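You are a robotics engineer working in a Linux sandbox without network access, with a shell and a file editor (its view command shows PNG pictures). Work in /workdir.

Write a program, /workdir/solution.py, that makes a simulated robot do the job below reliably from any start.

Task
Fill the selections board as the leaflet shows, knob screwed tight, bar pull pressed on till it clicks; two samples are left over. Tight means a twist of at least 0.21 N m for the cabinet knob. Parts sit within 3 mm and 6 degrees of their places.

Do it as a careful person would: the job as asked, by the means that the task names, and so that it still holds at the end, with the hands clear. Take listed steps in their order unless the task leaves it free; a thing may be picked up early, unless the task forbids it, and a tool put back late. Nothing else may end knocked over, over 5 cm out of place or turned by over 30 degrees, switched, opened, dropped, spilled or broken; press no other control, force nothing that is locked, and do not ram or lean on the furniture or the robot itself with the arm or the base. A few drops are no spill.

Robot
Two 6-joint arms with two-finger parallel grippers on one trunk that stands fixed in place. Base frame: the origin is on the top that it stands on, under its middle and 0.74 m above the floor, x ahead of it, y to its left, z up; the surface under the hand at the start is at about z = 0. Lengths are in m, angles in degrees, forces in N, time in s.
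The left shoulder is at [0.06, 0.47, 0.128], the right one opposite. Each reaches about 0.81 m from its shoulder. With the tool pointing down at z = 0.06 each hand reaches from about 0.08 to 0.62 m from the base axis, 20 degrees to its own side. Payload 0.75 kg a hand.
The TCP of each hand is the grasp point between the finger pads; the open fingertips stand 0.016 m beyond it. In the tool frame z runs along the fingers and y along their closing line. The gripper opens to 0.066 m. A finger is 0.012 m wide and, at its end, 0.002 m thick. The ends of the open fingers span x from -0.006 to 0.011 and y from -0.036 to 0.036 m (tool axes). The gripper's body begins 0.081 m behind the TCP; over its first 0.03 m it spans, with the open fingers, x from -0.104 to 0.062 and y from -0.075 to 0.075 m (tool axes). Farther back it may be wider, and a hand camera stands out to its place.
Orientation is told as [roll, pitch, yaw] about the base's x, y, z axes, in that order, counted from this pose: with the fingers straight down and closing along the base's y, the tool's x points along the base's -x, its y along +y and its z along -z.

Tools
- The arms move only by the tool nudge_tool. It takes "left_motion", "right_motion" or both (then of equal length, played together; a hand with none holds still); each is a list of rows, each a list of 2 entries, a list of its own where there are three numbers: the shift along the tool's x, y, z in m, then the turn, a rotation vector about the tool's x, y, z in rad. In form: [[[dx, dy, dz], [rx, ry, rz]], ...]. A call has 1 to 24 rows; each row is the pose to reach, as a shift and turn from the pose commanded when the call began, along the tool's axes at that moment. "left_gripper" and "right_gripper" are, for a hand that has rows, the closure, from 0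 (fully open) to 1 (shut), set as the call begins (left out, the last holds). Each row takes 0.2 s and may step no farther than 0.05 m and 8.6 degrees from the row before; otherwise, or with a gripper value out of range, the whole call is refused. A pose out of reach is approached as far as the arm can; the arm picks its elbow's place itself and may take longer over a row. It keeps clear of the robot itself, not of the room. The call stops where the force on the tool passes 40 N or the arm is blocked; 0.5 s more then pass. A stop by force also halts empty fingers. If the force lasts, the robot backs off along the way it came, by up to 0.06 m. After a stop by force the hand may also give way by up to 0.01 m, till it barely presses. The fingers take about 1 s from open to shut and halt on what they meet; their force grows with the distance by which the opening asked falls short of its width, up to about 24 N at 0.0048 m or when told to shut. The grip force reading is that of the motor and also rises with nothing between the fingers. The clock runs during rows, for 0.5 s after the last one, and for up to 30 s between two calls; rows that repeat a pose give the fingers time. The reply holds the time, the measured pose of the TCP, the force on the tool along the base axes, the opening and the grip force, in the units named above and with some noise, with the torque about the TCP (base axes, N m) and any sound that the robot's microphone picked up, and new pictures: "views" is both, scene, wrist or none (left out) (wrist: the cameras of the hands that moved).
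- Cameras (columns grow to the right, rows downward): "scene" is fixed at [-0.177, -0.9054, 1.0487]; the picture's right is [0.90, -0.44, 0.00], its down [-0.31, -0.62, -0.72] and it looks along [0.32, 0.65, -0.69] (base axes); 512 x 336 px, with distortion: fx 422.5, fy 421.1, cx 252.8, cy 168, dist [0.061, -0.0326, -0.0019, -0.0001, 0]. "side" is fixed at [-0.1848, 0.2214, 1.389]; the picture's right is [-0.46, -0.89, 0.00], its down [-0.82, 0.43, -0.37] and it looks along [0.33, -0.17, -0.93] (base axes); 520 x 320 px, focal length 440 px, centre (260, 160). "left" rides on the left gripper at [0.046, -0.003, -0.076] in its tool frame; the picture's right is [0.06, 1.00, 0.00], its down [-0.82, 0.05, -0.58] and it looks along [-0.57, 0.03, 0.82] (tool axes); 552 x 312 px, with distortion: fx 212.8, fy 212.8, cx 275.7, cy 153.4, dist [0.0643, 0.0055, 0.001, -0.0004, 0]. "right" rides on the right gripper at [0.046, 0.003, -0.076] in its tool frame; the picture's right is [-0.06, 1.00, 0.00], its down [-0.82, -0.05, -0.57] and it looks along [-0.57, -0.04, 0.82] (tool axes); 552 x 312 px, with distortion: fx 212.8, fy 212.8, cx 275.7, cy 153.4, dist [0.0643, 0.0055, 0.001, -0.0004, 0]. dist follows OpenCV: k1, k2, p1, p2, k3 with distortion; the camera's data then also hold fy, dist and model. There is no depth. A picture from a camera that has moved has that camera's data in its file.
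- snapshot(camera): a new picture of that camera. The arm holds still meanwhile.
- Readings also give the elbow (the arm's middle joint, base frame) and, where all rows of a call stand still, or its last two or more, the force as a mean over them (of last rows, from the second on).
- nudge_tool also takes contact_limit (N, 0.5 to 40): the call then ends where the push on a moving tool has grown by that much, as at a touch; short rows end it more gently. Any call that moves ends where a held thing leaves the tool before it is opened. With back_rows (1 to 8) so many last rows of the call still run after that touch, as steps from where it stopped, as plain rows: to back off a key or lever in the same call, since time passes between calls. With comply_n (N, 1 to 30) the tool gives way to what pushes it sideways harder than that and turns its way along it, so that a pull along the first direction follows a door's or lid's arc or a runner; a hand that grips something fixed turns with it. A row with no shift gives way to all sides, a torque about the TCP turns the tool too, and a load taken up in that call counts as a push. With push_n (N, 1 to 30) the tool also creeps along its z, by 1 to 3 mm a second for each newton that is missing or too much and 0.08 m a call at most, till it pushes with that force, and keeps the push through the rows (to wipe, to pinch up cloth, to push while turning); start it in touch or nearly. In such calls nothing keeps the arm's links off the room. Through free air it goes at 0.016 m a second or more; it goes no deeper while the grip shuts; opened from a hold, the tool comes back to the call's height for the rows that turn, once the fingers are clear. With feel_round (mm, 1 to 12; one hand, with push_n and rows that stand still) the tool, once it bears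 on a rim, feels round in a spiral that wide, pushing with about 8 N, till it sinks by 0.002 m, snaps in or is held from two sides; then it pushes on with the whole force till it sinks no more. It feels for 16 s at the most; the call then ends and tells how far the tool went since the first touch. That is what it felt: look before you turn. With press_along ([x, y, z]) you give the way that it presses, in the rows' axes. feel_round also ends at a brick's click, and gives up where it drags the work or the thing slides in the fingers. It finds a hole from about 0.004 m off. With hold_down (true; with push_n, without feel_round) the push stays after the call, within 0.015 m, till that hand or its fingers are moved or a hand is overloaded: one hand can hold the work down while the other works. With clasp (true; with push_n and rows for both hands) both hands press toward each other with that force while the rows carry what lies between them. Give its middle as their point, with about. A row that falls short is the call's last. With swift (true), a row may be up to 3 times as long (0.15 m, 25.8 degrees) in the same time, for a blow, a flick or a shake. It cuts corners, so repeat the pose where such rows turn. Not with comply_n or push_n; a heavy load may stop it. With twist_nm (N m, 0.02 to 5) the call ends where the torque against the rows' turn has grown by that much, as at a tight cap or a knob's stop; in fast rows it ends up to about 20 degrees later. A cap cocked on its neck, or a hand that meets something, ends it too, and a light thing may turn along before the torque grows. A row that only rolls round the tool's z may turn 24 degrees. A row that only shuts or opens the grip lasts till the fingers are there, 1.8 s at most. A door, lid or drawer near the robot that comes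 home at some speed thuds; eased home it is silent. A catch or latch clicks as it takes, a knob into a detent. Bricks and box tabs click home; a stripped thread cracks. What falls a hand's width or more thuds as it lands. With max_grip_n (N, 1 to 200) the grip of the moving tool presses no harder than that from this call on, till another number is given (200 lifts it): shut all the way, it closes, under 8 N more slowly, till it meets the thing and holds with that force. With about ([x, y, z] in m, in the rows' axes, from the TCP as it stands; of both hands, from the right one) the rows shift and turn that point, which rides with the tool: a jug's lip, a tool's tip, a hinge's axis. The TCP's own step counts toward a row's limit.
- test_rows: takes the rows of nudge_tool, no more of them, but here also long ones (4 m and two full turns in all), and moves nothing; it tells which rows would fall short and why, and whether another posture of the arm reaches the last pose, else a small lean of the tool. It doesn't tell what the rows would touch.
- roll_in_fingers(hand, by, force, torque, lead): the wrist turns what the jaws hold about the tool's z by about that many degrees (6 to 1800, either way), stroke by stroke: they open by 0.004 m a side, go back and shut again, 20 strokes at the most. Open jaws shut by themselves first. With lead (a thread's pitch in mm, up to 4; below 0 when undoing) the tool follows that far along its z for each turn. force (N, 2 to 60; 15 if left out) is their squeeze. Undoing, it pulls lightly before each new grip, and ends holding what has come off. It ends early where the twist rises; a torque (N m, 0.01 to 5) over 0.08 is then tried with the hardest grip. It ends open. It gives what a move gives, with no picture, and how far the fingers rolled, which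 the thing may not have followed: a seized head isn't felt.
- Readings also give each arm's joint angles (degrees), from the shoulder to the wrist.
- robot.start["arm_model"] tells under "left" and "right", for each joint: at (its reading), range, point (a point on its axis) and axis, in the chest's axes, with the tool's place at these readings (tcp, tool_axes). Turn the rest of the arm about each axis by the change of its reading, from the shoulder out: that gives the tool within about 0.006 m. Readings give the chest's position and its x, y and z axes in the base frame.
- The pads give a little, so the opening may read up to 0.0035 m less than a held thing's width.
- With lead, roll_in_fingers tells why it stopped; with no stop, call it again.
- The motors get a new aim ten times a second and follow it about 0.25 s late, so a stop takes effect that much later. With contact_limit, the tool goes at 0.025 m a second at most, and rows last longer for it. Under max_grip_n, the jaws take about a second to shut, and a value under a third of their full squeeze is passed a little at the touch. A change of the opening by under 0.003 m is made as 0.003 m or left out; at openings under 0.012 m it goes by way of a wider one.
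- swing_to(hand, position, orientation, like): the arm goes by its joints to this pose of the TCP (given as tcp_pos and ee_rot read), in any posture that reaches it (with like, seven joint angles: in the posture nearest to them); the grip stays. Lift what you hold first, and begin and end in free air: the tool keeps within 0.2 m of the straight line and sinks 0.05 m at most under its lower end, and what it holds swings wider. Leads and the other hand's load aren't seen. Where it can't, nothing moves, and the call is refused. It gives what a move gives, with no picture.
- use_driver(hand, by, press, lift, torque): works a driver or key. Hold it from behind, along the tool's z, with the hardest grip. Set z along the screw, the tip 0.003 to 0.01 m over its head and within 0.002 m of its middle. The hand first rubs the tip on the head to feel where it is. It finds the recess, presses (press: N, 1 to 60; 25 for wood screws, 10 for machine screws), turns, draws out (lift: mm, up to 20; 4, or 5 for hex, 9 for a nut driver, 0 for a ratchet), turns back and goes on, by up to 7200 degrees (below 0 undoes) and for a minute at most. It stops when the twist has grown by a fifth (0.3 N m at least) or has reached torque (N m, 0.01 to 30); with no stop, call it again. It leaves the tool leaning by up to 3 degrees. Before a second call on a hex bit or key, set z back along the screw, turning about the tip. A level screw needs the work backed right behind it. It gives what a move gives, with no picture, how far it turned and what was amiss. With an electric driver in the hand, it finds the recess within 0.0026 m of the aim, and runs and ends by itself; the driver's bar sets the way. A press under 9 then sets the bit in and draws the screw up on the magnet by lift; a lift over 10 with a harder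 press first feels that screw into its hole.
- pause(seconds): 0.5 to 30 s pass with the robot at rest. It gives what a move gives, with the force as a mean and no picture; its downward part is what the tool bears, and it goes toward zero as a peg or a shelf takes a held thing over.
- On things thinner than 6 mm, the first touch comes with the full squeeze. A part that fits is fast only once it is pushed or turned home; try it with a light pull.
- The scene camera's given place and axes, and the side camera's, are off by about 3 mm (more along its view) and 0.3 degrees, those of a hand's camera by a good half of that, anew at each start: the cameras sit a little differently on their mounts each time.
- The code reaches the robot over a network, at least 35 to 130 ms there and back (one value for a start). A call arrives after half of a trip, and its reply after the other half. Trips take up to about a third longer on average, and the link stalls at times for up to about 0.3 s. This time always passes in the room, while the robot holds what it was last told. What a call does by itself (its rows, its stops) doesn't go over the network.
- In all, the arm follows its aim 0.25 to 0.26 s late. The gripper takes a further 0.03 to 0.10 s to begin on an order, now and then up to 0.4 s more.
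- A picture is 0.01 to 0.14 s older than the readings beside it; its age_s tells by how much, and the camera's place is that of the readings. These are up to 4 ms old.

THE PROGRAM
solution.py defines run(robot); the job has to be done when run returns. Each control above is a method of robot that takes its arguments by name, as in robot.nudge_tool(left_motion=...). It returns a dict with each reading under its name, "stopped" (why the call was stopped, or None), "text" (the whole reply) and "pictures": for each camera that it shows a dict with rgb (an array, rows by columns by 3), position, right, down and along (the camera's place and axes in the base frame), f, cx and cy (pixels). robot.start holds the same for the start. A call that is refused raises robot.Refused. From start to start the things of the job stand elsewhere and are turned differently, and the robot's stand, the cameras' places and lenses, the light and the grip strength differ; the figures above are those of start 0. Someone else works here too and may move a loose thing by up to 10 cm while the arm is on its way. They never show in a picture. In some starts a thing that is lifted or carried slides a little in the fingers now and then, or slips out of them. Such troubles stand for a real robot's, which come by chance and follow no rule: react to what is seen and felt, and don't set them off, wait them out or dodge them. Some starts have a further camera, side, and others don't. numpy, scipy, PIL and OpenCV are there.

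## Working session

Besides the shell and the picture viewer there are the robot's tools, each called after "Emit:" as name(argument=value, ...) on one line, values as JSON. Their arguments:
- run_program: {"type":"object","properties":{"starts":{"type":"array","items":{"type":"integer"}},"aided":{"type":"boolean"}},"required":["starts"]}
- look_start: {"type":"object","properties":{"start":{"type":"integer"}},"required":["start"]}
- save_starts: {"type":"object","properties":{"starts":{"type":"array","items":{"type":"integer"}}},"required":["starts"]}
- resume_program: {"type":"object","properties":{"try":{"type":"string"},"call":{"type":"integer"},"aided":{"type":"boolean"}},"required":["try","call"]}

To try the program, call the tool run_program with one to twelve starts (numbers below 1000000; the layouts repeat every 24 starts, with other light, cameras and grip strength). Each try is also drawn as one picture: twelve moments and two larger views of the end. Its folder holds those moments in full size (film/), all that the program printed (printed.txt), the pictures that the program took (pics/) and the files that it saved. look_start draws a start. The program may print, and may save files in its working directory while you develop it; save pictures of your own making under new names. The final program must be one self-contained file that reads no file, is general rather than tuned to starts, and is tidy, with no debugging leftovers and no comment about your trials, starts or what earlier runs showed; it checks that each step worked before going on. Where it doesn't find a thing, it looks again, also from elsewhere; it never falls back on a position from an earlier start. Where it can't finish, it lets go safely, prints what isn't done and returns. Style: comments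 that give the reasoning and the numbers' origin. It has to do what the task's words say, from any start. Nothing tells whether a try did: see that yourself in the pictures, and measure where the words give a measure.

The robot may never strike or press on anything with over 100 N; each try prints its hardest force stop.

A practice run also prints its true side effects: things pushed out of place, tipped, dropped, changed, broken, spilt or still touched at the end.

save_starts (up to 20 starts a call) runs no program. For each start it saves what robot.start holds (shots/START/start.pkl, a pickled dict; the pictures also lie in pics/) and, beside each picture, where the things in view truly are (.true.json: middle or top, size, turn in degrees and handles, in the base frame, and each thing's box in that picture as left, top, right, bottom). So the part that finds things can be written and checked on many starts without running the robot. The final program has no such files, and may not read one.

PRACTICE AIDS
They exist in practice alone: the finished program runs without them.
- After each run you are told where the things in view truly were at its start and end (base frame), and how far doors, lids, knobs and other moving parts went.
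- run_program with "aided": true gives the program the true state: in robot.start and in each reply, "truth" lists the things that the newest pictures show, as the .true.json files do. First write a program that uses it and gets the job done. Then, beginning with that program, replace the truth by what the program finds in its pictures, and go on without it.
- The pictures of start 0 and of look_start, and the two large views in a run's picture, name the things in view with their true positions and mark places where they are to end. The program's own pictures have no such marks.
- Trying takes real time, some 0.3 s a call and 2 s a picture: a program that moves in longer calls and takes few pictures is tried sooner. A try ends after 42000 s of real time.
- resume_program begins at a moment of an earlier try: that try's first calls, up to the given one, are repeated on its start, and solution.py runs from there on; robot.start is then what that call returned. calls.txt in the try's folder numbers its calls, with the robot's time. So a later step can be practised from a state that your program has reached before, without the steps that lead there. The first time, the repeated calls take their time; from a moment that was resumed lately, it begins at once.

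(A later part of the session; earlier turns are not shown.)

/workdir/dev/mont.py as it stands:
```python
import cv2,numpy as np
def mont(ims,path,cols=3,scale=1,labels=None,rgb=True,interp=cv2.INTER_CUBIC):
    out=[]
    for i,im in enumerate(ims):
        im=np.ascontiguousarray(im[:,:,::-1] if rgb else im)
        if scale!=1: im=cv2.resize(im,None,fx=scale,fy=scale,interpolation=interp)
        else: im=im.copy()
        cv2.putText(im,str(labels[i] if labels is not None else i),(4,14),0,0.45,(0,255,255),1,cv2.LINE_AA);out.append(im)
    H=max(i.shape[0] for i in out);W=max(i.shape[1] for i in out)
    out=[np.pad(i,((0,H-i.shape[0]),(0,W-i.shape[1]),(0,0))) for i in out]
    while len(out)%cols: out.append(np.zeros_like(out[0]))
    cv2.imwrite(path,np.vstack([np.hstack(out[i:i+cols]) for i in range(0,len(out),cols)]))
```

```bash
cd /workdir && cat src/40_parts.py src/48_scene.py
```

```text
# --------------------------------------------------------------------------------------
# The parts: their colours and shapes, and fitting them to pictures
# --------------------------------------------------------------------------------------
# Mean and spread of log brightness, warmth and greenness, each against the table's own.
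# Taken that way they hold for every camera and light. Shade makes the first spread wide.
COLOURS = {
    "table": ((-0.15, 0.01, 0.0), (0.3, 0.04, 0.012)),
    "board": ((-0.4, -0.25, -0.05), (0.3, 0.04, 0.015)),
    "other": ((-0.5, 0.0, 0.0), (1.0, 0.5, 0.15)),
    "oak": ((-0.33, 0.41, 0.03), (0.22, 0.08, 0.02)),
    "walnut": ((-0.95, 0.31, -0.05), (0.22, 0.08, 0.02)),
    "marble": ((0.0, -0.14, -0.04), (0.22, 0.04, 0.012)),
    "granite": ((-1.35, -0.1, -0.06), (0.35, 0.09, 0.025)),
    "ash": ((-0.5, -0.12, -0.04), (0.18, 0.04, 0.012)),
    "teal": ((-0.58, -0.72, 0.21), (0.25, 0.15, 0.05)),
    "orange": ((-0.47, 0.68, -0.08), (0.25, 0.13, 0.025)),
    "green": ((-0.5, -0.08, 0.18), (0.25, 0.05, 0.025)),
    "blue": ((-0.85, -0.72, -0.1), (0.3, 0.1, 0.025)),
    "yellow": ((-0.35, 0.74, 0.25), (0.22, 0.09, 0.025)),
    "pink": ((-0.33, 0.17, -0.19), (0.22, 0.07, 0.025)),
    "brass": ((-0.6, 0.7, 0.16), (0.4, 0.12, 0.025)),
}


def table_colour(views):
    """The logs of the table's colour, from the pictures' steep looks at the board's surroundings."""
    grid = np.mgrid[-0.16:0.16:0.01, -0.35:0.35:0.01, 0:1].reshape(3, -1).T
    grid = grid[(abs(grid[:, :2]) > np.array(BOARD_SIZE) / 2 + 15 * MM).any(axis=1)]
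    values = []
    for view in views:
        uv = view.project(grid)
        steep = view.clear(uv) & (unit(view.pose[:3, 3] - grid)[:, 2] > 0.6)
        values.append(sample(view.logs(), uv[None])[0][steep])
    return np.median(np.concatenate(values), axis=0)


def read_colours(view, table):
    """Give a view the chance of each colour at each pixel, and channels for finding edges."""
    logs = cv2.GaussianBlur(view.logs(), (0, 0), 0.7) - np.float32(table)
    fits = {}
    for name, (mean, spread) in COLOURS.items():
        distance = (((logs - np.float32(mean)) / np.float32(spread)) ** 2).sum(axis=-1)
        fits[name] = (1 + distance / 5) ** -4 / np.float32(np.prod(spread))
    total = sum(fits.values())
    # Glare pales the glossy parts, brass can look like oak, and yellow in shade like brass.
    passes_for = {"teal": {"other": 0.7}, "orange": {"other": 0.5}, "yellow": {"brass": 0.5},
                  "brass": {"oak": 0.7, "other": 0.4}}
    view.chances = {name: (fit + sum(share * fits[kin] for kin, share in passes_for.get(name, {}).items()))
                    / total for name, fit in fits.items()}
    r, g, b = np.moveaxis(view.rgb.astype(np.float32) / np.float32(np.exp(table[0])), -1, 0)
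    view.opponents = np.dstack([(r + g + b) / 3, 1.5 * (r - b), 2 * g - r - b])


class Body:
    """A union of convex pieces, each given by rings of corners, anticlockwise, from below."""

    def __init__(self, *pieces, spacing=2.5 * MM):
        self.pieces = [grid.reshape(-1, 3) for grid in pieces]
        self.corners = np.concatenate(self.pieces)
        self.low, self.high = self.corners.min(axis=0), self.corners.max(axis=0)
        self.middle = (self.low + self.high) / 2
        self.radius = np.linalg.norm(self.corners - self.middle, axis=1).max()
        rows, self.planes = [], []
        for grid, corners in zip(pieces, self.pieces):
            ahead = np.roll(grid, -1, axis=1)
            walls = unit(np.cross(ahead[1:] - grid[1:], grid[1:] - grid[:-1]))
            cap = np.broadcast_to(UP, walls[:1].shape)
            faces = np.concatenate([-cap, walls, cap])
            level = (grid, ahead, faces[:-1], faces[1:])
            rising = (grid[:-1], grid[1:], np.roll(walls, 1, axis=1), walls)
            for group in (level, rising):
                for a, b, one, other in zip(*(x.reshape(-1, 3) for x in group)):
                    count = max(1, int(np.linalg.norm(b - a) / spacing))
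                    rows += [(a + (k + 0.5) / count * (b - a), unit(b - a), one, other)
                             for k in range(count)]
            normals = np.vstack([-UP, walls.reshape(-1, 3), UP])
            self.planes.append((normals, (corners @ normals.T).max(axis=0)))
        # Points along all edges, each with the edge's direction and the two faces that meet there.
        self.points, self.tangents, self.one, self.other = np.array(rows).transpose(1, 0, 2)

    def distances(self, points):
        """How far each point is from the body, a little less off its corners; below zero inside."""
        return np.min([(points @ normals.T - offsets).max(axis=-1) for normals, offsets in self.planes], axis=0)

    def pierced(self, points, eye, beyond, margin=-0.2 * MM):
        """Whether the sight lines to points meet a piece before them, or (beyond) anywhere."""
        hit = np.zeros(len(points), bool)
        for normals, offsets in self.planes:
            gap, rate = offsets + margin - normals @ eye, (points - eye) @ normals.T + 1e-12
            enter = np.where(rate < 0, gap / rate, 0).max(axis=1)
            leave = np.where(rate > 0, gap / rate, np.inf if beyond else 1).min(axis=1)
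            hit |= enter < leave
        return hit

    def edges(self, eye):
        """The outline (label 1) and the sharp creases (label 0) as seen from eye."""
        sight = eye - self.points
        one, other = (sight * self.one).sum(axis=1) > 0, (sight * self.other).sum(axis=1) > 0
        outline = (one != other) & ~self.pierced(self.points, eye, True)
        crease = (one & other & ((self.one * self.other).sum(axis=1) < 0.9)
                  & ~self.pierced(self.points, eye, False))
        across = unit(np.cross(self.tangents, sight))
        across *= np.sign((across * (self.one + self.other)).sum(axis=1, keepdims=True))
        return Edges(self.points, self.tangents, across, outline.astype(int))[outline | crease]

    def tops(self, eye, up, gap):
        """Points gap inside the rims of the upturned faces that are seen from eye."""
        face, beside = np.vstack([self.one, self.other]), np.vstack([self.other, self.one])
        points = np.vstack([self.points, self.points])
        cosine = (face * beside).sum(axis=1, keepdims=True)
        keep = ((face @ up > 0.8) & ((unit(eye - points) * face).sum(axis=1) > 0.2)
                & (cosine[:, 0] < 0.9))
        points = (points - gap * unit(beside - cosine * face))[keep]
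        return points[~self.pierced(points, eye, False)]


def stack(*rings):
    """A piece of a body from (polygon, height) pairs."""
    return np.array([np.c_[polygon, np.full(len(polygon), z)] for polygon, z in rings])


def prism(polygon, height, foot=0.0):
    return stack((polygon, foot), (polygon, height))


def bevelled(polygon, height, bevel, foot=0.0):
    """A prism with its upper and lower edges bevelled; the polygon's corners must be alike."""
    sides = unit(np.roll(polygon, -1, axis=0) - polygon)
    before = np.roll(sides, 1, axis=0)
    inner = polygon + bevel * unit(sides - before) / np.sqrt((1 + sides[0] @ before[0]) / 2)
    return stack((inner, foot), (polygon, foot + bevel), (polygon, height - bevel), (inner, height))


def disc(diameter):
    return regular(diameter, 32)


class Part:
    """A loose thing. Its frame is that of its seated attitude, the origin under its middle."""

    def __init__(self, name, colour, body, period, width, rests=(pose(),)):
        self.name, self.colour, self.body = name, colour, body
        self.period = period  # the turn about z after which it looks the same; 0 if round
        self.width = width  # between the fingers
        self.rests = rests  # the ways in which it can lie on a level top
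        self.height = body.high[2]
        self.pose = None  # where it was last seen
        self.seated = False

    def twins(self):
        """The turns that leave it the same, for a round part in steps of 15 degrees."""
        return flat_pose(0, 0, 0, np.arange(0, 2 * np.pi - 1e-6, self.period or 15 * DEG))


POST = 32 * MM  # from the pull's middle to each of its posts


def make_parts():
    # The bevels are those with which fits of seated parts come out at their true height.
    slab = Body(bevelled(rectangle(110 * MM, 46 * MM), 19 * MM, 0.4 * MM))
    square = Body(bevelled(rectangle(45 * MM, 45 * MM), 20 * MM, 0.8 * MM))
    hexagon = Body(bevelled(regular(42 * MM, 6), 18 * MM, 0.8 * MM))
    puck = Body(bevelled(disc(38 * MM), 18 * MM, 1.2 * MM))
    plate = Body(prism(disc(34 * MM), 10 * MM))
    head = [(disc(across * MM), z * MM) for across, z in ((30, 15.5), (32, 17.5), (32, 25.6), (26.3, 29))]
    knob = Body(prism(disc(17.2 * MM), 16 * MM), stack(*head))
    pull = Body(bevelled(rectangle(99.4 * MM, 12.7 * MM), 33 * MM, MM, 20.3 * MM),
                *(prism(rectangle(12.7 * MM, 12.7 * MM) + [x, 0], 22 * MM) for x in (-POST, POST)))
    on_its_side = pose([0, 16.5 * MM, 6.5 * MM], turn(0, 90 * DEG))
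    parts = ([Part(name, name, slab, 180 * DEG, 46 * MM) for name in ("oak", "walnut", "ash")]
             + [Part(name, name, square, 90 * DEG, 45 * MM) for name in ("marble", "granite")]
             + [Part(name, name, hexagon, 60 * DEG, 42 * MM) for name in ("teal", "orange")]
             + [Part(name, name, puck, 0, 38 * MM) for name in ("green", "blue", "yellow", "pink")]
             + [Part("backplate", "brass", plate, 0, 34 * MM), Part("knob", "brass", knob, 0, 32 * MM),
                Part("pull", "brass", pull, 180 * DEG, 13 * MM, (pose(), on_its_side))])
    return {part.name: part for part in parts}


def stepped(T, frame, steps):
    """T after steps that are told in, and turn about the origin of, frame."""
    return frame @ moved(pose(), steps) @ inverse(frame) @ T


def seen_edges(part, view, T):
    return part.body.edges(apply(inverse(T), view.pose[None, :3, 3])[0])


def colour_scores(part, views, T, poses):
    """For poses near T: is the part's colour just inside its top and not just outside its outline?

    The sides don't count: they lie in shade or mirror the table."""
    sums, counts, sizes = np.zeros((2, len(poses))), np.zeros((2, len(poses))), np.zeros((2, 1))
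    for view in views:
        eye = apply(inverse(T), view.pose[None, :3, 3])[0]
        gap = 2.2 * np.linalg.norm(eye) / view.focal[0]  # 2.2 px clear an edge's blur
        edges = part.body.edges(eye)
        outside = (edges.points + gap * edges.outward)[edges.labels == 1]
        for k, points in enumerate((part.body.tops(eye, T[2, :3], gap), outside)):
            if len(points):
                uv = view.pixels(apply(inverse(view.pose) @ poses, points))
                clear = view.clear(uv)
                sums[k] += (sample(view.chances[part.colour], uv) * clear).sum(axis=1)
                counts[k] += clear.sum(axis=1)
                sizes[k] += len(points)
    inner, outer = sums / np.maximum(counts, 1)
    return (inner - outer) * np.minimum(counts / (0.25 * sizes + 1), 1).prod(axis=0)


def match_colour(part, views, T, frame, spread, rounds=5):
    """The pose within about spread of T whose outline best rings the part's colour."""
    free = np.eye(6)[np.asarray(spread) > 0]
    step = evolve(lambda steps, _: colour_scores(part, views, T, stepped(T, frame, steps @ free)),
                  free @ spread, rounds, 100 * len(free), 40 * len(free))
    T = stepped(T, frame, step @ free)
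    return T, colour_scores(part, views, T, T[None])[0]


def match_edges(part, views, T, frame, spread, sunk=-1.0):
    """T refined on the pictures' edges, and the share of its outline that lies on one.

    The part's edges up to the height sunk are taken to be hidden in a recess."""
    spread = np.maximum(spread, 1e-7)
    step, share = np.zeros(6), 0.0
    for reach in (3, 2.5, 2, 1.5):
        now, matches = stepped(T, frame, step), []
        for view in views:
            edges = seen_edges(part, view, now)
            uv, normal = view.normals(inverse(view.pose) @ now, edges)
            seen = view.clear(uv) & (edges.points[:, 2] > sunk)
            if seen.any():
                steps, rise = profiles(view.opponents, uv[seen], normal[seen], reach)
                offset, height = nearest_peak(steps, np.linalg.norm(rise, axis=-1), reach)
                matches.append((view, edges[seen], uv[seen] + offset[:, None] * normal[seen],
                                normal[seen], np.clip(height / 0.1, 0, 1) * (height > 0.035)))
        if not matches:
            return T, 0.0
        trust = np.concatenate([match[4] for match in matches])
        outline = np.concatenate([match[1].labels for match in matches]) == 1

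        def misses(steps):
            poses = stepped(T, frame, step + steps)
            return np.hstack([((view.pixels(apply(inverse(view.pose) @ poses, edges.points)) - found)
                               * normal).sum(axis=-1) for view, edges, found, normal, _ in matches])

        for _ in range(3):
            miss, jacobian = slopes(misses, 6)
            weight = trust / (1 + (miss / (0.35 * reach)) ** 2)
            step = step - np.linalg.solve(jacobian.T @ (jacobian * weight[:, None]) + np.diag(spread**-2),
                                          jacobian.T @ (weight * miss) + step / spread**2)
        share = ((abs(miss) < 0.9) & (trust > 0) & outline).sum() / max(outline.sum(), 25)
    return stepped(T, frame, step), share


# --------------------------------------------------------------------------------------
# The scene: where everything is. Poses are told in the frame that the board had at first.
# --------------------------------------------------------------------------------------
BOARD_SLAB = Body(prism(rectangle(*BOARD_SIZE), BOARD_TOP), spacing=8 * MM)
DOOR = Body(prism(DOOR_RIM, DOOR_TOP), spacing=5 * MM)
STUD_AND_PINS = Body(prism(STUD + regular(6 * MM, 4), STUD_TOP),
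                     *(prism(PINS + [x, 0] + regular(6 * MM, 4), PIN_TOP) for x in (-POST, POST)))

# The robot's own fixed pieces as its cameras show them: a mast, and a plate and turret per arm.
MAST = Body(prism(regular(0.105, 12), 0.04), prism(regular(0.07, 12), 0.5), spacing=10 * MM)
ARM_FOOT = Body(prism(regular(0.2, 8), 0.02), prism(regular(0.12, 12), 0.17), spacing=10 * MM)

FOUND = 1.0  # the score of fit_resting from which a part counts as seen; a good view gives 1.6


class Scene:
    def __init__(self, base, shoulders):
        self.parts = make_parts()
        self.board = pose()
        self.leaflet = None
        self.robot = [(MAST, base)] + [(ARM_FOOT, base @ pose([x, y, 0])) for x, y, _ in shoulders]
        self.inland = np.zeros(PLAN.shape[:2])  # each cell's distance from anything unknown

    def seat(self, part):
        """Where a part belongs, in the board's own frame."""
        if part.name in RECESSES:
            return pose([*np.array(RECESSES[part.name][0]) * MM, RECESS_FLOOR])
        return pose({"backplate": [*STUD, STUD_FOOT], "knob": [*STUD, STUD_FOOT + 10 * MM],
                     "pull": [*PINS, DOOR_TOP]}[part.name])

    def seated(self):
        """The bodies that are on the board for good, with their poses in its frame."""
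        return [(part.body, self.seat(part)) for part in self.parts.values() if part.seated]

    def board_bodies(self):
        return [(body, self.board @ T) for body, T in
                [(BOARD_SLAB, pose()), (DOOR, pose()), (STUD_AND_PINS, pose())] + self.seated()]

    def obstacles(self, but=None):
        loose = [(part.body, part.pose) for part in self.parts.values()
                 if part.pose is not None and not part.seated and part is not but]
        leaflet = [] if self.leaflet is None else [(LEAFLET, self.leaflet)]
        return self.robot + self.board_bodies() + loose + leaflet

    def plan_heights(self, bodies):
        """The height of the tallest of these bodies over each cell of the plan."""
        heights = np.zeros(PLAN.shape[:2], np.float32)
        pieces = [apply(T, corners) for body, T in bodies for corners in body.pieces]
        for corners in sorted(pieces, key=lambda corners: corners[:, 2].max()):
            cells = np.round((corners[:, :2] - PLAN[0, 0])[:, ::-1] / CELL).astype(np.int32)
            cv2.fillConvexPoly(heights, cv2.convexHull(cells), float(corners[:, 2].max()))
        return heights

    def read_survey(self, views):
        """Find the leaflet and all loose parts anew in pictures that cover the table."""
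        leaflet, score = locate_leaflet(views)
        if score > 0.3:
            self.leaflet = leaflet
        tall = self.robot + ([] if self.leaflet is None else [(LEAFLET, self.leaflet)])
        if self.leaflet is not None:
            for view in views:
                hide(view, LEAFLET, self.leaflet)  # it has pictures of the parts on it
        support = self.plan_heights([entry for entry in self.board_bodies() if entry[0] is not STUD_AND_PINS])
        loose = [part for part in self.parts.values() if not part.seated]
        chances = plan_maps(views, {part.colour for part in loose} | {"table"}, support + 16 * MM)
        free = self.plan_heights(tall) == 0
        taken = [apply(self.board @ T, body.middle[None])[0] for body, T in self.seated()]
        candidates = []
        for part in loose:
            part.pose = None
            for rest in part.rests:
                for at, yaw in plan_matches(part, rest, chances[part.colour] * free, 4):
                    candidates += self.tries_at(part, views, flat_pose(*at, 0, yaw) @ rest, support)
        # The best matches go first, and two parts never share a place.
        for score, part, T in sorted(candidates, key=lambda entry: -entry[0]):
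            middle = apply(T, part.body.middle[None])[0]
            if score > FOUND and part.pose is None and all(
                    np.linalg.norm(middle - other) > 14 * MM for other in taken):
                part.pose = T
                part.score = score  #D
                taken.append(middle)
        self.candidates = candidates  #D
        known = cv2.dilate(self.plan_heights(self.obstacles()), np.ones((13, 13), np.uint8)) > 0
        table = known | (cv2.blur(chances["table"], (5, 5)) > 0.35)
        self.inland = CELL * cv2.distanceTransform(np.uint8(table), cv2.DIST_L2, 5)

    def free_places(self, part):
        """Places on the table with room for a part, well away from its edges, and that room."""
        free = np.uint8(self.plan_heights(self.obstacles(part)) == 0)
        room = np.minimum(CELL * cv2.distanceTransform(free, cv2.DIST_L2, 5), self.inland - 40 * MM)
        room = room[::8, ::8] - np.linalg.norm(part.body.corners[:, :2], axis=1).max()
        return PLAN[::8, ::8][room > 10 * MM], room[room > 10 * MM]

    def tries_at(self, part, views, T, support):
        """Fits of a part near T: level on the table, and at any height and tilt on the board."""
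        middle = apply(T, part.body.middle[None])[0]
        near = np.linalg.norm(PLAN - middle[:2], axis=-1) < 15 * MM
        tries = []
        for height in np.unique(np.round(support[near], 2)):
            start = shifted(T, UP * support[near][abs(support[near] - height) < 6 * MM].max())
            chosen = best_views(views, middle + UP * height)
            found, score = fit_resting(part, chosen, start, 4 * MM, 8 * DEG if support[near].any() else 0)
            tries.append((score, part, found))
        return tries
```

```bash
cd /workdir && cat src/60_plan.py dev/debug.py
```

```text
# --------------------------------------------------------------------------------------
# Planning: which hand takes a part how, by way of which places, and along which path
# --------------------------------------------------------------------------------------
PAD = np.array([3.8 * MM, 0, TIP])  # midway between the fingertips, in the tool's frame
ROOMY = 40 * MM  # more room than this is not told apart
FIRST_TURN = 255 * DEG  # the wrist's turn that works the knob onto its stud before it is let go


def grid(xs, ys, zs):
    return np.stack(np.meshgrid(xs, ys, zs), axis=-1).reshape(-1, 3) * MM


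def finger_points(opening):
    """Points over both fingers, which taper from their feet to a tip of 12 by 2.5 mm."""
    z = np.array([16, 13, 10, 7, 4, 0, -5, -12, -20, -30, -41, -60])
    back, front, thick = (np.interp(z, [-81, -41, 16], sizes)
                          for sizes in ([-35, -23, -2], [35, 26, 10], [42, 31, 2.5]))
    points = np.vstack([np.c_[back + share * (front - back), outer * thick, z] for share, outer in
                        ((0, 0), (0, 1), (0.25, 1), (0.5, 1), (0.75, 1), (1, 1), (1, 0))])
    points = points * MM + [0, opening / 2, 0]
    return np.vstack([points, points * [1, -1, 1]])


# The gripper's body as the robot's description gives it, its camera, and the wrist behind it.
HOUSING = np.vstack([grid(np.linspace(-104, 62, 9), np.linspace(-75, 75, 8), [-81]),
                     grid([-104, 62], np.linspace(-75, 75, 6), [-111]),
                     grid(np.linspace(-70, 30, 4), [-75, 75], [-111]),
                     grid([32, 62], [-16, 16], [-62]),
                     grid([-70, 0, 62], [-60, 0, 60], [-140]), grid([-45, 0, 45], [-45, 0, 45], [-190])])


def clearance(tools, points, obstacles, overhang=False):
    """For each pose of the tool, how far these points of it stay from the obstacles.

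    With overhang, what is lower than all the points does not count. The table is granted
    10 mm: its height is well known, and a part that is set down touches it first."""
    points = apply(tools, points)
    low, high = points.min(axis=1), points.max(axis=1)
    room = np.minimum(low[:, 2] + 10 * MM, ROOMY)
    for body, T in obstacles:
        corners = apply(T, body.corners)
        near = ((low < corners.max(axis=0) + ROOMY) & (high > corners.min(axis=0) - ROOMY)).all(axis=1)
        if overhang:
            near &= low[:, 2] < corners[:, 2].max()
        local = apply(inverse(T), points[near])
        close = ((local > body.low - ROOMY) & (local < body.high + ROOMY)).all(axis=-1)
        distances = np.full(close.shape, ROOMY)
        distances[close] = body.distances(local[close])
        room[near] = np.minimum(room[near], distances.min(axis=1))
    return room


def shortage(have, want, least):
    """A cost that is 1 at want, grows fast below it and is endless below least."""
    return np.where(have > least, (want / np.maximum(have, least)) ** 2, np.inf)


class Grasp:
    """The tool's pose in a part's frame, what it costs, and whether it can seat the part."""

    def __init__(self, tip, axes, cost=0.0, seats=True, on_tool=PAD):
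        self.tool = pose(np.array(tip) * MM - axes @ on_tool, axes)
        self.cost, self.seats = cost, seats


def grasps(part):
    leans = np.array([0, -10, 10, -20, 20, -30, 30]) * DEG
    # Leaning forward costs more: the camera then looks flatly along the table.
    costs = (leans / np.where(leans > 0, 22 * DEG, 30 * DEG)) ** 2
    if part.name != "pull":
        # The fingertips end 3 mm above a recess's rim, and take the knob round its whole head.
        # A slab is held 20 mm off its middle, so that the camera sees both of its ends.
        along = -20 * (part.period == 180 * DEG)
        tip = {"backplate": 4, "knob": 12}.get(part.name, min(part.height / MM - 9, 10))
        yaw = 90 * DEG if part.period == 60 * DEG else 0  # a hexagon's flats face x
        axial = part.name == "knob"  # the wrist has to turn it about its own axis
        return [Grasp([along, 0, tip + 6 * abs(np.sin(lean))], tool_axes(yaw, lean), cost,
                      not (axial and lean), PAD * [not axial, 1, 1])
                for lean, cost in zip(leans, costs) if part.name != "backplate" or abs(lean) < 25 * DEG]
    # Upright, the bar is held off its middle for the same reason.
    found = [Grasp([-16, 0, 21], tool_axes(0, lean), cost) for lean, cost in zip(leans[:3], costs)]
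    lying = part.rests[1][:3, :3].T
    for yaw in (0, np.pi):
        found += [Grasp([0, -3 + 6 * abs(np.sin(lean)), 26.5], lying @ tool_axes(yaw, lean), cost, False)
                  for lean, cost in zip(leans[:5], costs)]
    # To stand it up, the fingers take a post, closing along the bar. Slanting by 36 degrees while
    # it lies and by 54 once it stands, the gripper's body stays just clear of the table.
    slanted = lying @ tool_axes(-90 * DEG, -36 * DEG)
    return found + [Grasp([x / MM, -0.8, 8], slanted, 0.0, False, np.array([-1.3 * MM, 0, TIP]))
                    for x in (-POST, POST)]


class Hold:
    """One hand's fingers round a part that is at pose, and how far they open there."""

    def __init__(self, hand, grasp, pose, opening):
        self.hand, self.grasp, self.pose, self.opening = hand, grasp, pose, opening
        self.tool = pose @ grasp.tool


class Planner:
    RELAY = 3.0  # the cost of putting a part down and taking it up again

    def __init__(self, scene, hands):
        self.scene, self.hands = scene, hands

    def board_in_view(self, hand, tools):
        """How much of the board's pattern the camera sees ahead of the fingers; 1 is plenty."""
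        local = apply(inverse(tools @ hand.mount()) @ self.scene.board, BOARD_EDGES.points[::4])
        uv = hand.lens.pixels(local)
        shown = hand.lens.clear(uv) & (uv[..., 1] < hand.lens.centre[1] + 20) & (local[..., 2] > 0)
        return (shown * (0.1 / np.maximum(local[..., 2], 0.08)) ** 2).sum(axis=1) / 30

    def rate(self, hand, part, tools, at_seat):
        """The cost of each of these poses of the tool, and the opening that suits it."""
        risen = pose(tools[:, :3, 3] + 65 * MM * UP, tools[:, :3, :3])  # where approaches begin
        costs = shortage(np.minimum(hand.reaches(tools), hand.reaches(risen)), 10 * DEG, 3.5 * DEG)
        # Far out, a jerk of the shoulder moves the tool by 4 mm; a wound wrist makes for long ways.
        far = np.linalg.norm(tools[:, :2, 3] - hand.shoulder[:2], axis=1)
        costs += (np.maximum(far - 0.5, 0) / 0.08) ** 2 + 0.3 * np.nan_to_num(hand.wound(tools) / np.pi) ** 2
        if at_seat and part.name == "knob":
            costs[hand.wound(tools) > 165 * DEG - FIRST_TURN] = np.inf
        openings, some = np.zeros(len(tools)), np.isfinite(costs)
        if some.any():
            tools, obstacles = tools[some], self.scene.obstacles(part)
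            room = np.minimum(*(clearance(T, HOUSING, obstacles) for T in (tools, risen[some])))
            costs[some] += shortage(room, 13 * MM, 6 * MM)
            # The tool swerves by up to 5 mm as it lifts, so the fingers open wide where they can.
            widths = part.width + np.array([18, 12, 8]) * MM
            tight = np.array([shortage(clearance(tools, finger_points(width), obstacles, True), 4 * MM, MM)
                              for width in widths]) + [[0], [0.4], [1.2]]
            costs[some] += tight.min(axis=0)
            openings[some] = widths[tight.argmin(axis=0)]
            if at_seat:
                costs[some] += 0.5 / (0.2 + self.board_in_view(hand, tools))
        return costs, openings

    def relay_poses(self, part):
        """A few roomy places, handy for one arm or for both, in every attitude."""
        places, room = self.scene.free_places(part)
        if not len(places):
            return []
        # An arm works best about 0.4 m from its shoulder.
        strain = [abs(np.linalg.norm(places - hand.shoulder[:2], axis=1) - 0.4) for hand in self.hands]
        chosen = []
        for awkward in strain + [np.maximum(*strain)]:
            merit = np.minimum(room, 70 * MM) - 0.3 * awkward
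            for _ in range(2):
                chosen.append(places[merit.argmax()])
                merit[np.linalg.norm(places - chosen[-1], axis=1) < 80 * MM] -= 1
        return [flat_pose(*at, 0, yaw) @ rest for at in np.unique(chosen, axis=0) for rest in part.rests
                for yaw in np.arange(0, (part.period if rest[2, 2] > 0.5 else 2 * np.pi) or 1e-3, 30 * DEG)]

    def table_of_costs(self, part, poses, ways, seat=None):
        """Costs and openings by pose of the part, way of holding it and twin of that pose."""
        twins = np.array(poses)[:, None] @ part.twins()
        costs, openings = np.full((2, len(poses), len(ways), twins.shape[1]), np.inf)
        for k, (hand, grasp) in enumerate(ways):
            if grasp.seats or not seat:
                rated = self.rate(hand, part, (twins @ grasp.tool).reshape(-1, 4, 4), seat)
                costs[:, k], openings[:, k] = np.reshape(rated, (2, len(poses), -1))
        return twins, costs + np.array([grasp.cost for _, grasp in ways])[:, None], openings

    def at_seat(self, part, ways):
        # At its seat a part is reckoned 2 mm high: it may drop the last bit.
        seat = shifted(self.scene.board @ self.scene.seat(part), 2 * MM * UP)
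        return self.table_of_costs(part, [seat], ways, True)

    def best_at_seat(self, part, choices):
        """The best hold on a seated part with one of these grasps."""
        ways = [(hand, grasp) for hand in self.hands for grasp in choices]
        (twins,), (costs,), (openings,) = self.at_seat(part, ways)
        if np.isinf(costs.min()):
            raise Trouble(f"no hand can get at the {part.name} on the board")
        way, twin = np.unravel_index(costs.argmin(), costs.shape)
        return Hold(*ways[way], shifted(twins[twin], -2 * MM * UP), openings[way, twin])

    def next_move(self, part, possible):
        """The holds at which to take a part and to let it go, and whether that is its seat.

        Holds that the test possible turns down are left out."""
        ways = [(hand, grasp) for hand in self.hands for grasp in grasps(part)]
        tables = [self.table_of_costs(part, [part.pose], ways), self.at_seat(part, ways)]
        relays = self.relay_poses(part)
        tables += [self.table_of_costs(part, relays, ways)] if relays else []
        twins, costs, openings = (np.concatenate(column) for column in zip(*tables))
        for _ in range(40):
            best = costs.min(axis=2)
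            # What is still to pay once the part lies at each pose: 0 is its start and 1 its seat.
            onward = np.where(np.arange(len(best)) == 1, 0.0, np.inf)
            for _ in range(2 * bool(relays)):
                onward[2:] = self.RELAY + (best[2:] + (best + onward[:, None]).min(axis=0)).min(axis=1)
            total = best[0] + best + onward[:, None]
            if np.isinf(total.min()):
                break
            target, way = np.unravel_index(total.argmin(), total.shape)
            holds = []
            for k in (0, target):
                twin = costs[k, way].argmin()
                hold = Hold(*ways[way], twins[k, twin], openings[k, way, twin])
                hold.cost = total.min()  #D
                if not possible(hold):
                    log('refused', part.name, k, way, twin)  #D
                    costs[k, way, twin] = np.inf
                    break
                holds.append(hold)
            else:
                return *holds, target == 1
        raise Trouble(f"no hand can take the {part.name} from where it is to its place")

    def route(self, hand, goal, then=None, must=False):
        """Rows from where the hand is to goal.

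        None if every path is too tight, or if the controller would not follow it on to then.
        With must, the least tight one will do."""
        if hand.reaches(goal) < 0:
            return None
        points = np.vstack([HOUSING, finger_points(hand.width)[::2]])
        if hand.held:
            points = np.vstack([points, apply(hand.grip, hand.held.body.points[::5])])
        obstacles = self.scene.obstacles(hand.held)
        found, roomy = [], False
        for count, (path, detour) in enumerate(paths(hand, goal)):
            room = clearance(np.array(path), points, obstacles)
            roomy |= room.min() > min(room[0], room[-1], 16 * MM) - 2 * MM
            if must or room.min() > min(room[0], room[-1], 6 * MM) - MM:
                danger = ((20 * MM / np.maximum(room, MM)) ** 3 - (20 * MM / ROOMY) ** 3).sum()
                found.append((danger + detour, path))
            if roomy and count >= 11:
                break
        for _, path in sorted(found, key=lambda entry: entry[0])[:12 if must else 3]:
            if hand.allowed(path + ([] if then is None else [then])):
                self.last_room = clearance(np.array(path), points, obstacles)  #D
                return path
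        return None


def paths(hand, goal):
    """Ways to goal that go up, across by the joints, and down, each with a cost for its detour.

    Twelve plain ones come first. The others bend at random, for the gripper's wide body may have
    to turn sooner, later or elsewhere so as not to swing into the leaflet or the mast."""
    random = np.random.default_rng(0)
    for bent in [False] + [True] * 6:
        for height in (70 * MM, 100 * MM, 140 * MM, 200 * MM):
            a, b = (highest(hand, T, height) for T in (hand.aim, goal))
            for fold in (0, 0.5, 1):
                if not bent:
                    across = hand.arc(b, a, fold)
                else:
                    first, last = hand.joints_for(np.array([a, b]))
                    q = first + random.uniform(0, 1, 4)[[0, 1, 1, 2, 1, 3]] * (last - first)
                    q[0] += random.uniform(-1, 1) * 35 * DEG
                    via = hand.tool_at(q + fold * random.uniform() * np.nan_to_num(FOLDED - q))
                    across = hand.arc(via, a) + hand.arc(b, via)
                # The arm trails its aim, so it waits a row at each corner.
                yield hand.line(a, 15 * MM) + across + [b] + hand.line(goal, 15 * MM, b), 20 * height + 2 * fold


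def above(tool, height=40 * MM):
    return shifted(tool, height * UP)


def highest(hand, tool, height):
    """The tool raised to this height, or as far toward it as the arm reaches."""
    poses = pose(tool[:3, 3] + np.linspace(0, max(height - tool[2, 3], 0), 12)[:, None] * UP, tool[:3, :3])
    margins = hand.reaches(poses)
    return poses[np.cumprod(margins > min(2 * DEG, margins[0] - 0.5 * DEG)).sum() - 1]




import pickle
np.set_printoptions(precision=2,suppress=True,linewidth=240)
DATA=[];TRUTH={};RB=[None];LOG=open('log.txt','w');B0=[]
def short(n): return {'knob backplate':'backplate','cabinet knob':'knob','bar pull':'pull','selections board':'board','selections leaflet':'leaflet'}.get(n,n.split()[0])
class Rb:
    def __init__(s,robot): s.r=robot;s.start=robot.start;s.Refused=robot.Refused;s.take(robot.start);s.n=0;s.t=0;s.f=open('moves.txt','w')
    def take(s,r):
        for t in r.get('truth') or []: TRUTH[short(t['name'])]=t
        if 'board' in TRUTH and not B0: B0.append(np.array(TRUTH['board']['centre'])*[1,1,0])
        return r
    def __getattr__(s,n):
        def call(**k):
            r=s.take(getattr(s.r,n)(**k));s.n+=1;s.t=r.get('time_s',s.t)
            side='left' if 'left_motion' in k or k.get('hand')=='left' else 'right'
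            extra=[l[:250] for l in r['text'].split('\n') if 'joints allow' not in l and 'every row' not in l and not l.startswith(('left_','right_','chest','time','stops so far','picture')) and l]
            if n=='test_rows':
                if extra: print(s.n,n,extra,file=s.f,flush=True)
            elif n!='snapshot':
                print(s.n,r['time_s'],n[:5],side[0],len(k.get(side+'_motion',[])),{a:(round(b,3) if isinstance(b,float) else b) for a,b in k.items() if 'motion' not in a},r[side+'_tcp_pos'],r[side+'_ft_force'],r[side+'_width'],extra,file=s.f,flush=True)
                if extra: log('!!',n,extra)
            return r
        return call
def log(*a,fit=None):
    print(RB[0].n,*a,file=LOG,flush=True)
    if fit: DATA[-1].setdefault('fits',[]).append(fit)
def mmd(d):
    d=np.array(d,float);return np.r_[d[:3]*1000,d[3:]/DEG].round(1)
def lean_of(T): return round(np.degrees(np.arccos(np.clip(-T[2,2],-1,1)))*np.sign(-T[2,0]+1e-9))
def truth(name):
    t=TRUTH.get(name)
    return f"T{((np.array(t['centre'])-B0[0])*1000).round()} y{t['yaw']} t{t['tilt']}" if t and B0 else ''
def keep(h,view):
    DATA.append(dict(n=RB[0].n,side=h.side,read=view.read,pose=view.pose,tool=view.tool,focal=view.focal,centre=view.centre,dist=view.dist,joints=view.joints,width=h.width,mount=h.mount(),table=h.table,first_grip=h.first_grip,grip=h.grip,held=h.held and h.held.name,board=JOB[0].scene.board if JOB and JOB[0].scene else None,seated=[k for k,p in JOB[0].scene.parts.items() if p.seated] if JOB and JOB[0].scene else []))
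def log_survey(S):
    log('survey',S.leaflet is not None and mmd(difference(S.leaflet,pose()))[[0,1,5]],*[f"{k}:{'MISSING' if p.pose is None else (p.pose[:3,3]*1000).round()}"+(f'{p.score:.1f}' if p.pose is not None else '') for k,p in S.parts.items() if not p.seated])
JOB=[];job_init=Job.__init__
def init(self,robot): JOB.append(self);job_init(self,robot)
Job.__init__=init
run0=run
def run(robot):
    RB[0]=Rb(robot)
    try: run0(RB[0])
    finally: pickle.dump(DATA,open('data.pkl','wb'));print('calls',RB[0].n,'t',RB[0].t)
```

```bash
cd /workdir && cat src/45_search.py; ls runs | tail -12; ls dev tmp | head -120; cat dev/show.py; cat tmp/h1.py; cat tmp/l.py
```

```text
# --------------------------------------------------------------------------------------
# Finding things in a set of pictures
# --------------------------------------------------------------------------------------
# The leaflet is an A3 sheet that leans back by 27 degrees on a prop. Its frame has the origin
# under the middle of the sheet's lower edge; the body is the whole tent.
LEAFLET_WIDTH, LEAFLET_SLOPE = 0.42, np.array([0.132, 0.0, 0.265])
LEAFLET = Body(stack((rectangle(0.193, LEAFLET_WIDTH) + [0.0965, 0], 0),
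                     (rectangle(2 * MM, LEAFLET_WIDTH) + LEAFLET_SLOPE[:2], LEAFLET_SLOPE[2])),
               spacing=10 * MM)

CELL = 3 * MM
PLAN = np.stack(np.meshgrid(np.arange(-0.42, 0.44, CELL), np.arange(-0.68, 0.68, CELL),
                            indexing="ij"), axis=-1)


def locate_leaflet(views):
    """The leaflet's pose, from where white paper meets the table, and how well that shows."""
    slope, across = unit(LEAFLET_SLOPE), np.linspace(-0.2, 0.2, 30)
    rising = np.linspace(0.01, 0.2, 14)
    border = np.vstack([np.c_[0 * across, across, 0 * across]]
                       + [rising[:, None] * slope + [0, side * LEAFLET_WIDTH / 2, 0] for side in (-1, 1)])
    inward = np.repeat([slope, [0, 1, 0], [0, -1, 0]], [30, 14, 14], axis=0)
    guess = flat_pose(0.19, 0, 0, 0)  # only the middle of the search, which spans the whole table
    papers = [view.chances["marble"] + view.chances["ash"] for view in views]

    def score(steps, number):
        poses = moved(guess, steps @ np.eye(6)[[0, 1, 5]])
        depth = max(3 * MM, 20 * MM * 0.6**number)
        sums, counts = np.zeros((2, len(steps), len(border)))
        for view, paper in zip(views, papers):
            inner, outer = (view.project(apply(poses, border + k * depth * inward)) for k in (1, -1))
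            clear = view.clear(inner) & view.clear(outer)
            sums += (sample(paper, inner) - sample(paper, outer)) * clear
            counts += clear
        return (sums / (counts + 0.5)).mean(axis=1)

    step = evolve(score, np.array([0.06, 0.1, 12 * DEG]), 8, 2500, 400)
    return moved(guess, step @ np.eye(6)[[0, 1, 5]]), score(step[None], 8)[0]


def hide(view, body, T):
    """Mask the pixels that a body covers."""
    local = apply(inverse(view.pose) @ T, body.points)
    uv = view.pixels(local[local[:, 2] > 0.2 * np.linalg.norm(local, axis=1)])
    if len(uv):
        cv2.fillConvexPoly(view.hidden, cv2.convexHull(np.round(uv).astype(np.int32)), 1)


def worth(view, points):
    """How well a view shows these places: near and from above is best."""
    sight = view.pose[:3, 3] - points
    distance = np.linalg.norm(sight, axis=-1)
    return view.clear(view.project(points)) * np.clip(sight[..., 2] / distance, 0, 1) ** 3 / distance


def plan_maps(views, colours, heights):
    """The chance of each colour over the table's plan, at these heights, as all views see it."""
    points = np.dstack([PLAN, np.broadcast_to(heights, PLAN.shape[:2])])
    sums, total = dict.fromkeys(colours, 0.0), 0.3
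    for view in views:
        uv, weight = view.project(points), worth(view, points)
        total = total + weight
        for colour in colours:
            sums[colour] = sums[colour] + weight * sample(view.chances[colour], uv)
    return {colour: np.float32(sums[colour] / total) for colour in colours}


def plan_matches(part, rest, chance, count):
    """The places and yaws at which the part's plan best rings a patch of this chance."""
    period = part.period if rest[2, 2] > 0.5 else 2 * np.pi
    half = int(part.body.radius / CELL) + 6
    yaws, responses = np.arange(0, max(period, 1e-3) - 1e-6, 12 * DEG), []
    for yaw in yaws:
        inside = np.zeros((2 * half + 1, 2 * half + 1), np.uint8)
        for corners in part.body.pieces:
            cells = apply(flat_pose(0, 0, 0, yaw) @ rest, corners)[:, 1::-1] / CELL + half
            cv2.fillConvexPoly(inside, cv2.convexHull(np.round(cells * 16).astype(np.int32)), 1, shift=4)
        ring = cv2.dilate(inside, cv2.getStructuringElement(cv2.MORPH_ELLIPSE, (9, 9))) - inside
        responses.append(cv2.filter2D(chance, -1, np.float32(inside / inside.sum() - ring / ring.sum())))
    response, which, matches = np.max(responses, axis=0), np.argmax(responses, axis=0), []
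    while len(matches) < count and response.max() > 0.15:
        cell = np.unravel_index(response.argmax(), response.shape)
        matches.append((PLAN[cell], yaws[which[cell]]))
        response[np.linalg.norm(PLAN - PLAN[cell], axis=-1) < 35 * MM] = 0
    return matches


def hole_shows(part, views, T):
    """From 0 to 1, how clearly the middle of a part's top is darker than its surroundings."""
    rings = [np.c_[regular(across, 12), np.full(12, part.height)] for across in (3 * MM, 17 * MM)]
    contrasts = []
    for view in views:
        uv = view.project(apply(T, np.array(rings)))
        if view.clear(uv).all():
            inner, outer = sample(view.opponents, uv)[..., 0]
            contrasts.append(1 - inner.min() / (np.percentile(outer, 25) + 0.02))
    return np.clip((np.mean(contrasts) - 0.1) / 0.2, 0, 1) if contrasts else 0.5


def fit_resting(part, views, T, reach, tilt=0.0):
    """The pose within about reach of T of a part at rest, and a score from 0 to 2."""
    frame = pose(apply(T, part.body.middle[None])[0])
    yaw = 0.0 if part.period == 0 and T[2, 2] > 0.5 else 6 * DEG
    T, _ = match_colour(part, views, T, frame, np.array([reach, reach, 1.5 * MM + 0.02 * tilt, tilt, tilt, yaw]))
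    frame = pose(apply(T, part.body.middle[None])[0])
    T, share = match_edges(part, views, T, frame, np.array([4 * MM, 4 * MM, 3 * MM, tilt, tilt, yaw]))
    score = share + colour_scores(part, views, T, T[None])[0]
    if part.name in ("backplate", "knob", "yellow"):  # alike from above, but for the plate's hole
        score -= 0.6 * abs(hole_shows(part, views, T) - (part.name == "backplate"))
    return T, score


def best_views(views, at, count=4):
    """The views that show the surroundings of a place best."""
    ring = at + np.c_[regular(50 * MM, 8), np.zeros(8)]
    worths = np.array([worth(view, ring).mean() for view in views])
    return [views[k] for k in np.argsort(-worths)[:count] if worths[k] > 0.25 * worths.max()]


015_start22
016_start22
017_start15
018_start15
019_start18
019_start21
020_start0
020_start2
021_start1
021_start17
021_start2
021_start7
dev:
ba.py
ba2.py
brd.py
cam.py
common.py
debug.py
e1.py
e2.py
e3.py
e4.py
e5.py
em.py
final.sh
kin.py
layouts.py
lib0.py
lib1.py
load.py
mk.sh
mont.py
seat.py
show.py
trk.py
x0.py
x1.py
x2.py
x3.py

tmp:
V.pkl
V2.pkl
a.png
b.png
col.pkl
door.png
f.py
h1.py
l.py
l2.py
l3.py
m_left_0.png
m_left_1.png
m_right_0.png
m_right_1.png
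m_scene_0.png
m_scene_1.png
m_side_0.png
m_side_1.png
o1
o2
p.py
p1.txt
p2.txt
p3.py
q.py
s.py
s1.py
s2.py
s3.py
s4.py
src_ctx4
t.py
top.png
trk_005_start0.pkl
trk_006_start1.pkl
trk_006_start2.pkl
v.py
exec(open('/workdir/dev/load.py').read())
from PIL import Image
PARTS=make_parts()
def load(run):
    D=pickle.load(open(f'/workdir/runs/{run}/data.pkl','rb'))
    files=sorted(f for f in glob.glob(f'/workdir/runs/{run}/pics/*.png') if not f.split('/')[-1].startswith('000'))
    files.sort(key=lambda f:int(f.split('/')[-1].split('_')[0]))
    assert len(files)==len(D),(len(files),len(D))
    for d,f in zip(D,files): d['file']=f
    return {d['n']:d for d in D}
def view(d):
    d['rgb']=np.array(Image.open(d['file']).convert('RGB'));v=view_of(d);v.tool=d['tool']
    if d['table'] is not None: read_colours(v,d['table'])
    return v
def overlay(d,scale=2,board=False):
    v=view(d);im=cv2.resize(np.clip(v.rgb*1.3,0,255).astype(np.uint8),None,fx=scale,fy=scale,interpolation=cv2.INTER_CUBIC)
    for name,T in d.get('fits',[]):
        e=seen_edges(PARTS[name],v,T);uv=v.project(apply(T,e.points))
        for p,l,k in zip((uv+0.5)*scale-0.5,e.labels,v.clear(uv)):
            if k: cv2.circle(im,tuple(int(x) for x in np.round(p*16)),14,(255,0,0) if l else (0,255,0),-1,cv2.LINE_AA,4)
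    return im
if __name__=='__main__':
    D=load(sys.argv[1]);ns=[int(a) for a in sys.argv[2:]]
    ns=[min(D,key=lambda k:abs(k-n)) for n in ns]
    mont([overlay(D[n],2 if len(ns)<=4 else 1) for n in ns],'/workdir/tmp/a.png',2 if len(ns)<=4 else 3,labels=ns)
exec(open('/workdir/dev/show.py').read().split("if __name__")[0])
def mmd(d): return np.r_[d[:3]*1000,d[3:]/DEG].round(1)
def all_share(part,v,T):
    e=seen_edges(part,v,T);uv,normal=v.normals(inverse(v.pose)@T,e);seen=v.clear(uv)
    steps,rise=profiles(v.opponents,uv[seen],normal[seen],1.5)
    off,h=nearest_peak(steps,np.linalg.norm(rise,axis=-1),1.5)
    ok=(abs(off)<0.9)&(h>0.035);l=e.labels[seen]==1
    return ok[l].mean(),ok[~l].mean() if (~l).any() else 0,l.sum(),(~l).sum()
names=sys.argv[2:]
for run in sys.argv[1].split(','):
    D=load(run);first=None;last=None
    for n,d in D.items():
        if d['held'] not in names: last=None;continue
        part=PARTS[d['held']];v=view(d)
        if last!=d['held']: first=d['first_grip'];print('--',run,d['held'])
        last=d['held']
        expected=v.tool@first;pads=v.tool@pose(PAD-4*MM*UP)
        spread=np.array([2*MM,0.5*MM,2*MM,0.5*DEG,3*DEG,0.7*DEG])
        f,s=match_edges(part,[v],expected,pads,spread)
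        c,_=match_colour(part,[v],expected,pads,spread*[1.5,1,1.5,0,1.5,0]);g,s2=match_edges(part,[v],c,pads,spread)
        print(n,mmd(difference(inverse(v.tool)@f,first))[[0,1,2,4,5]],np.round(all_share(part,v,f),2),'|',mmd(difference(inverse(v.tool)@g,first))[[0,1,2,4,5]],np.round(all_share(part,v,g),2)[:2])
exec(open('/workdir/dev/load.py').read())
for name,D,T,B in runs():
    V=[]
    for side in('left','right'):
        tab=table_of([view_of(d) for d in D if d['tag']=='cal' and d['side']==side])
        V+=[prep(view_of(d),tab) for d in D if d['tag'] in('survey',) and d['side']==side]
    t0=time.time();S=Scene(pose(-B),[(0.06,0.47,0),(0.06,-0.47,0)]);S.read_survey(V);out=[]
    T={short(k):v for k,v in T.items()}
    for n,p in S.parts.items():
        tp=true_pose(p,T[n],B)
        rival=max([s for s,q,X in S.candidates if (q is p)!=(np.linalg.norm((X@np.r_[q.body.middle,1]-tp@np.r_[p.body.middle,1])[:2])<0.014)]+[0])
        if p.pose is None: out.append(f'{n} MISSING');continue
        d=difference(p.pose,tp);yaw=wrap(d[5],p.period if n!='pull' else 2*np.pi)/DEG if p.period else 0
        if np.linalg.norm(d[:3])>0.004 or abs(yaw)>2 or p.score<1.35 or rival>p.score-0.4: out.append(f'{n} {(d[:3]*1000).round()} {yaw:.0f} s{p.score:.2f} r{rival:.2f}')
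    print(name,round(time.time()-t0,1),'; '.join(out))
```

```bash
cd /workdir && cat dev/load.py && time python3 tmp/l.py 2>&1 | tail -20
```

```text
import sys,pickle,time,glob;sys.path.insert(0,'/workdir/dev')
for f in sorted(glob.glob('/workdir/src/[0-8]*.py')): exec(compile(open(f).read(),f,'exec'))
from mont import mont
np.set_printoptions(precision=2,suppress=True,linewidth=200)
def view_of(d):
    v=View.__new__(View);v.__dict__.update({k:d[k] for k in('rgb','read','pose','focal','centre','dist','joints','width')});v.hidden=np.zeros(v.rgb.shape[:2],np.uint8);v.mount=d['mount']
    if 'finger_mask' in globals(): v.hidden=finger_mask(v,d['mount'],d['width'])
    return v
def runs(pat='00[89]'):
    for f in sorted(glob.glob(f'/workdir/runs/{pat}_start*/data.pkl')):
        D=pickle.load(open(f,'rb'));T=[d for d in D if d['tag']=='truth'][0]
        yield f.split('/')[-2],D,T['truth'],T['B']
def short(n): return {'knob backplate':'backplate','cabinet knob':'knob','bar pull':'pull','selections board':'board','selections leaflet':'leaflet'}.get(n,n.split()[0])
def table_of(V):
    g=np.mgrid[-0.16:0.16:0.01,-0.35:0.35:0.01].reshape(2,-1).T;g=g[(abs(g)>[0.125,0.19]).any(1)];P=np.c_[g,0*g[:,0]];o=[]
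    for v in V:
        uv=v.project(P);ok=v.clear(uv)&(unit(v.pose[:3,3]-P)[:,2]>0.6)
        if ok.any(): o.append(sample(v.logs(),uv[ok][None])[0])
    return np.median(np.concatenate(o),0)
def prep(v,tab): read_colours(v,tab);return v
def draw(v,part,T,scale=4,half=(60,45)):
    e=seen_edges(part,v,T);uv=v.project(apply(T,e.points));c=np.clip(uv.mean(0),0,[551,311]).astype(int)
    im=np.pad(v.rgb,((200,200),(200,200),(0,0)))[c[1]+200-half[1]:c[1]+200+half[1],c[0]+200-half[0]:c[0]+200+half[0]]
    im=cv2.resize(np.clip(im*1.25,0,255).astype(np.uint8),None,fx=scale,fy=scale,interpolation=cv2.INTER_CUBIC)
    for p,l,k in zip((uv-c+half+0.5)*scale-0.5,e.labels,v.clear(uv)):
        if k: cv2.circle(im,tuple(int(x) for x in np.round(p*16)),14,(255,0,0) if l else (0,255,0),-1,cv2.LINE_AA,4)
    return im
def true_pose(part,t,B):
    c=np.array(t['centre'])-B
    off=90
    return flat_pose(c[0],c[1],0,(t['yaw']+off)*DEG)@part.rests[-1]
008_start0 8.2 
008_start2 7.9 teal [ 0. -0. -1.] 0 s1.24 r0.83
009_start13 6.7 knob [ 0. -0.  1.] 0 s1.43 r1.16; pull [-0. -1. -2.] -1 s1.59 r1.31
009_start15 6.7 
009_start16 7.7 marble [-0. -0.  0.] -0 s1.35 r1.10
009_start18 6.7 knob [-1. -1. -1.] 0 s1.42 r1.52
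009_start19 6.3 
009_start20 6.9 
009_start22 6.8 
009_start23 7.2 
real	1m25.989s
user	1m25.801s
sys	0m1.328s
```

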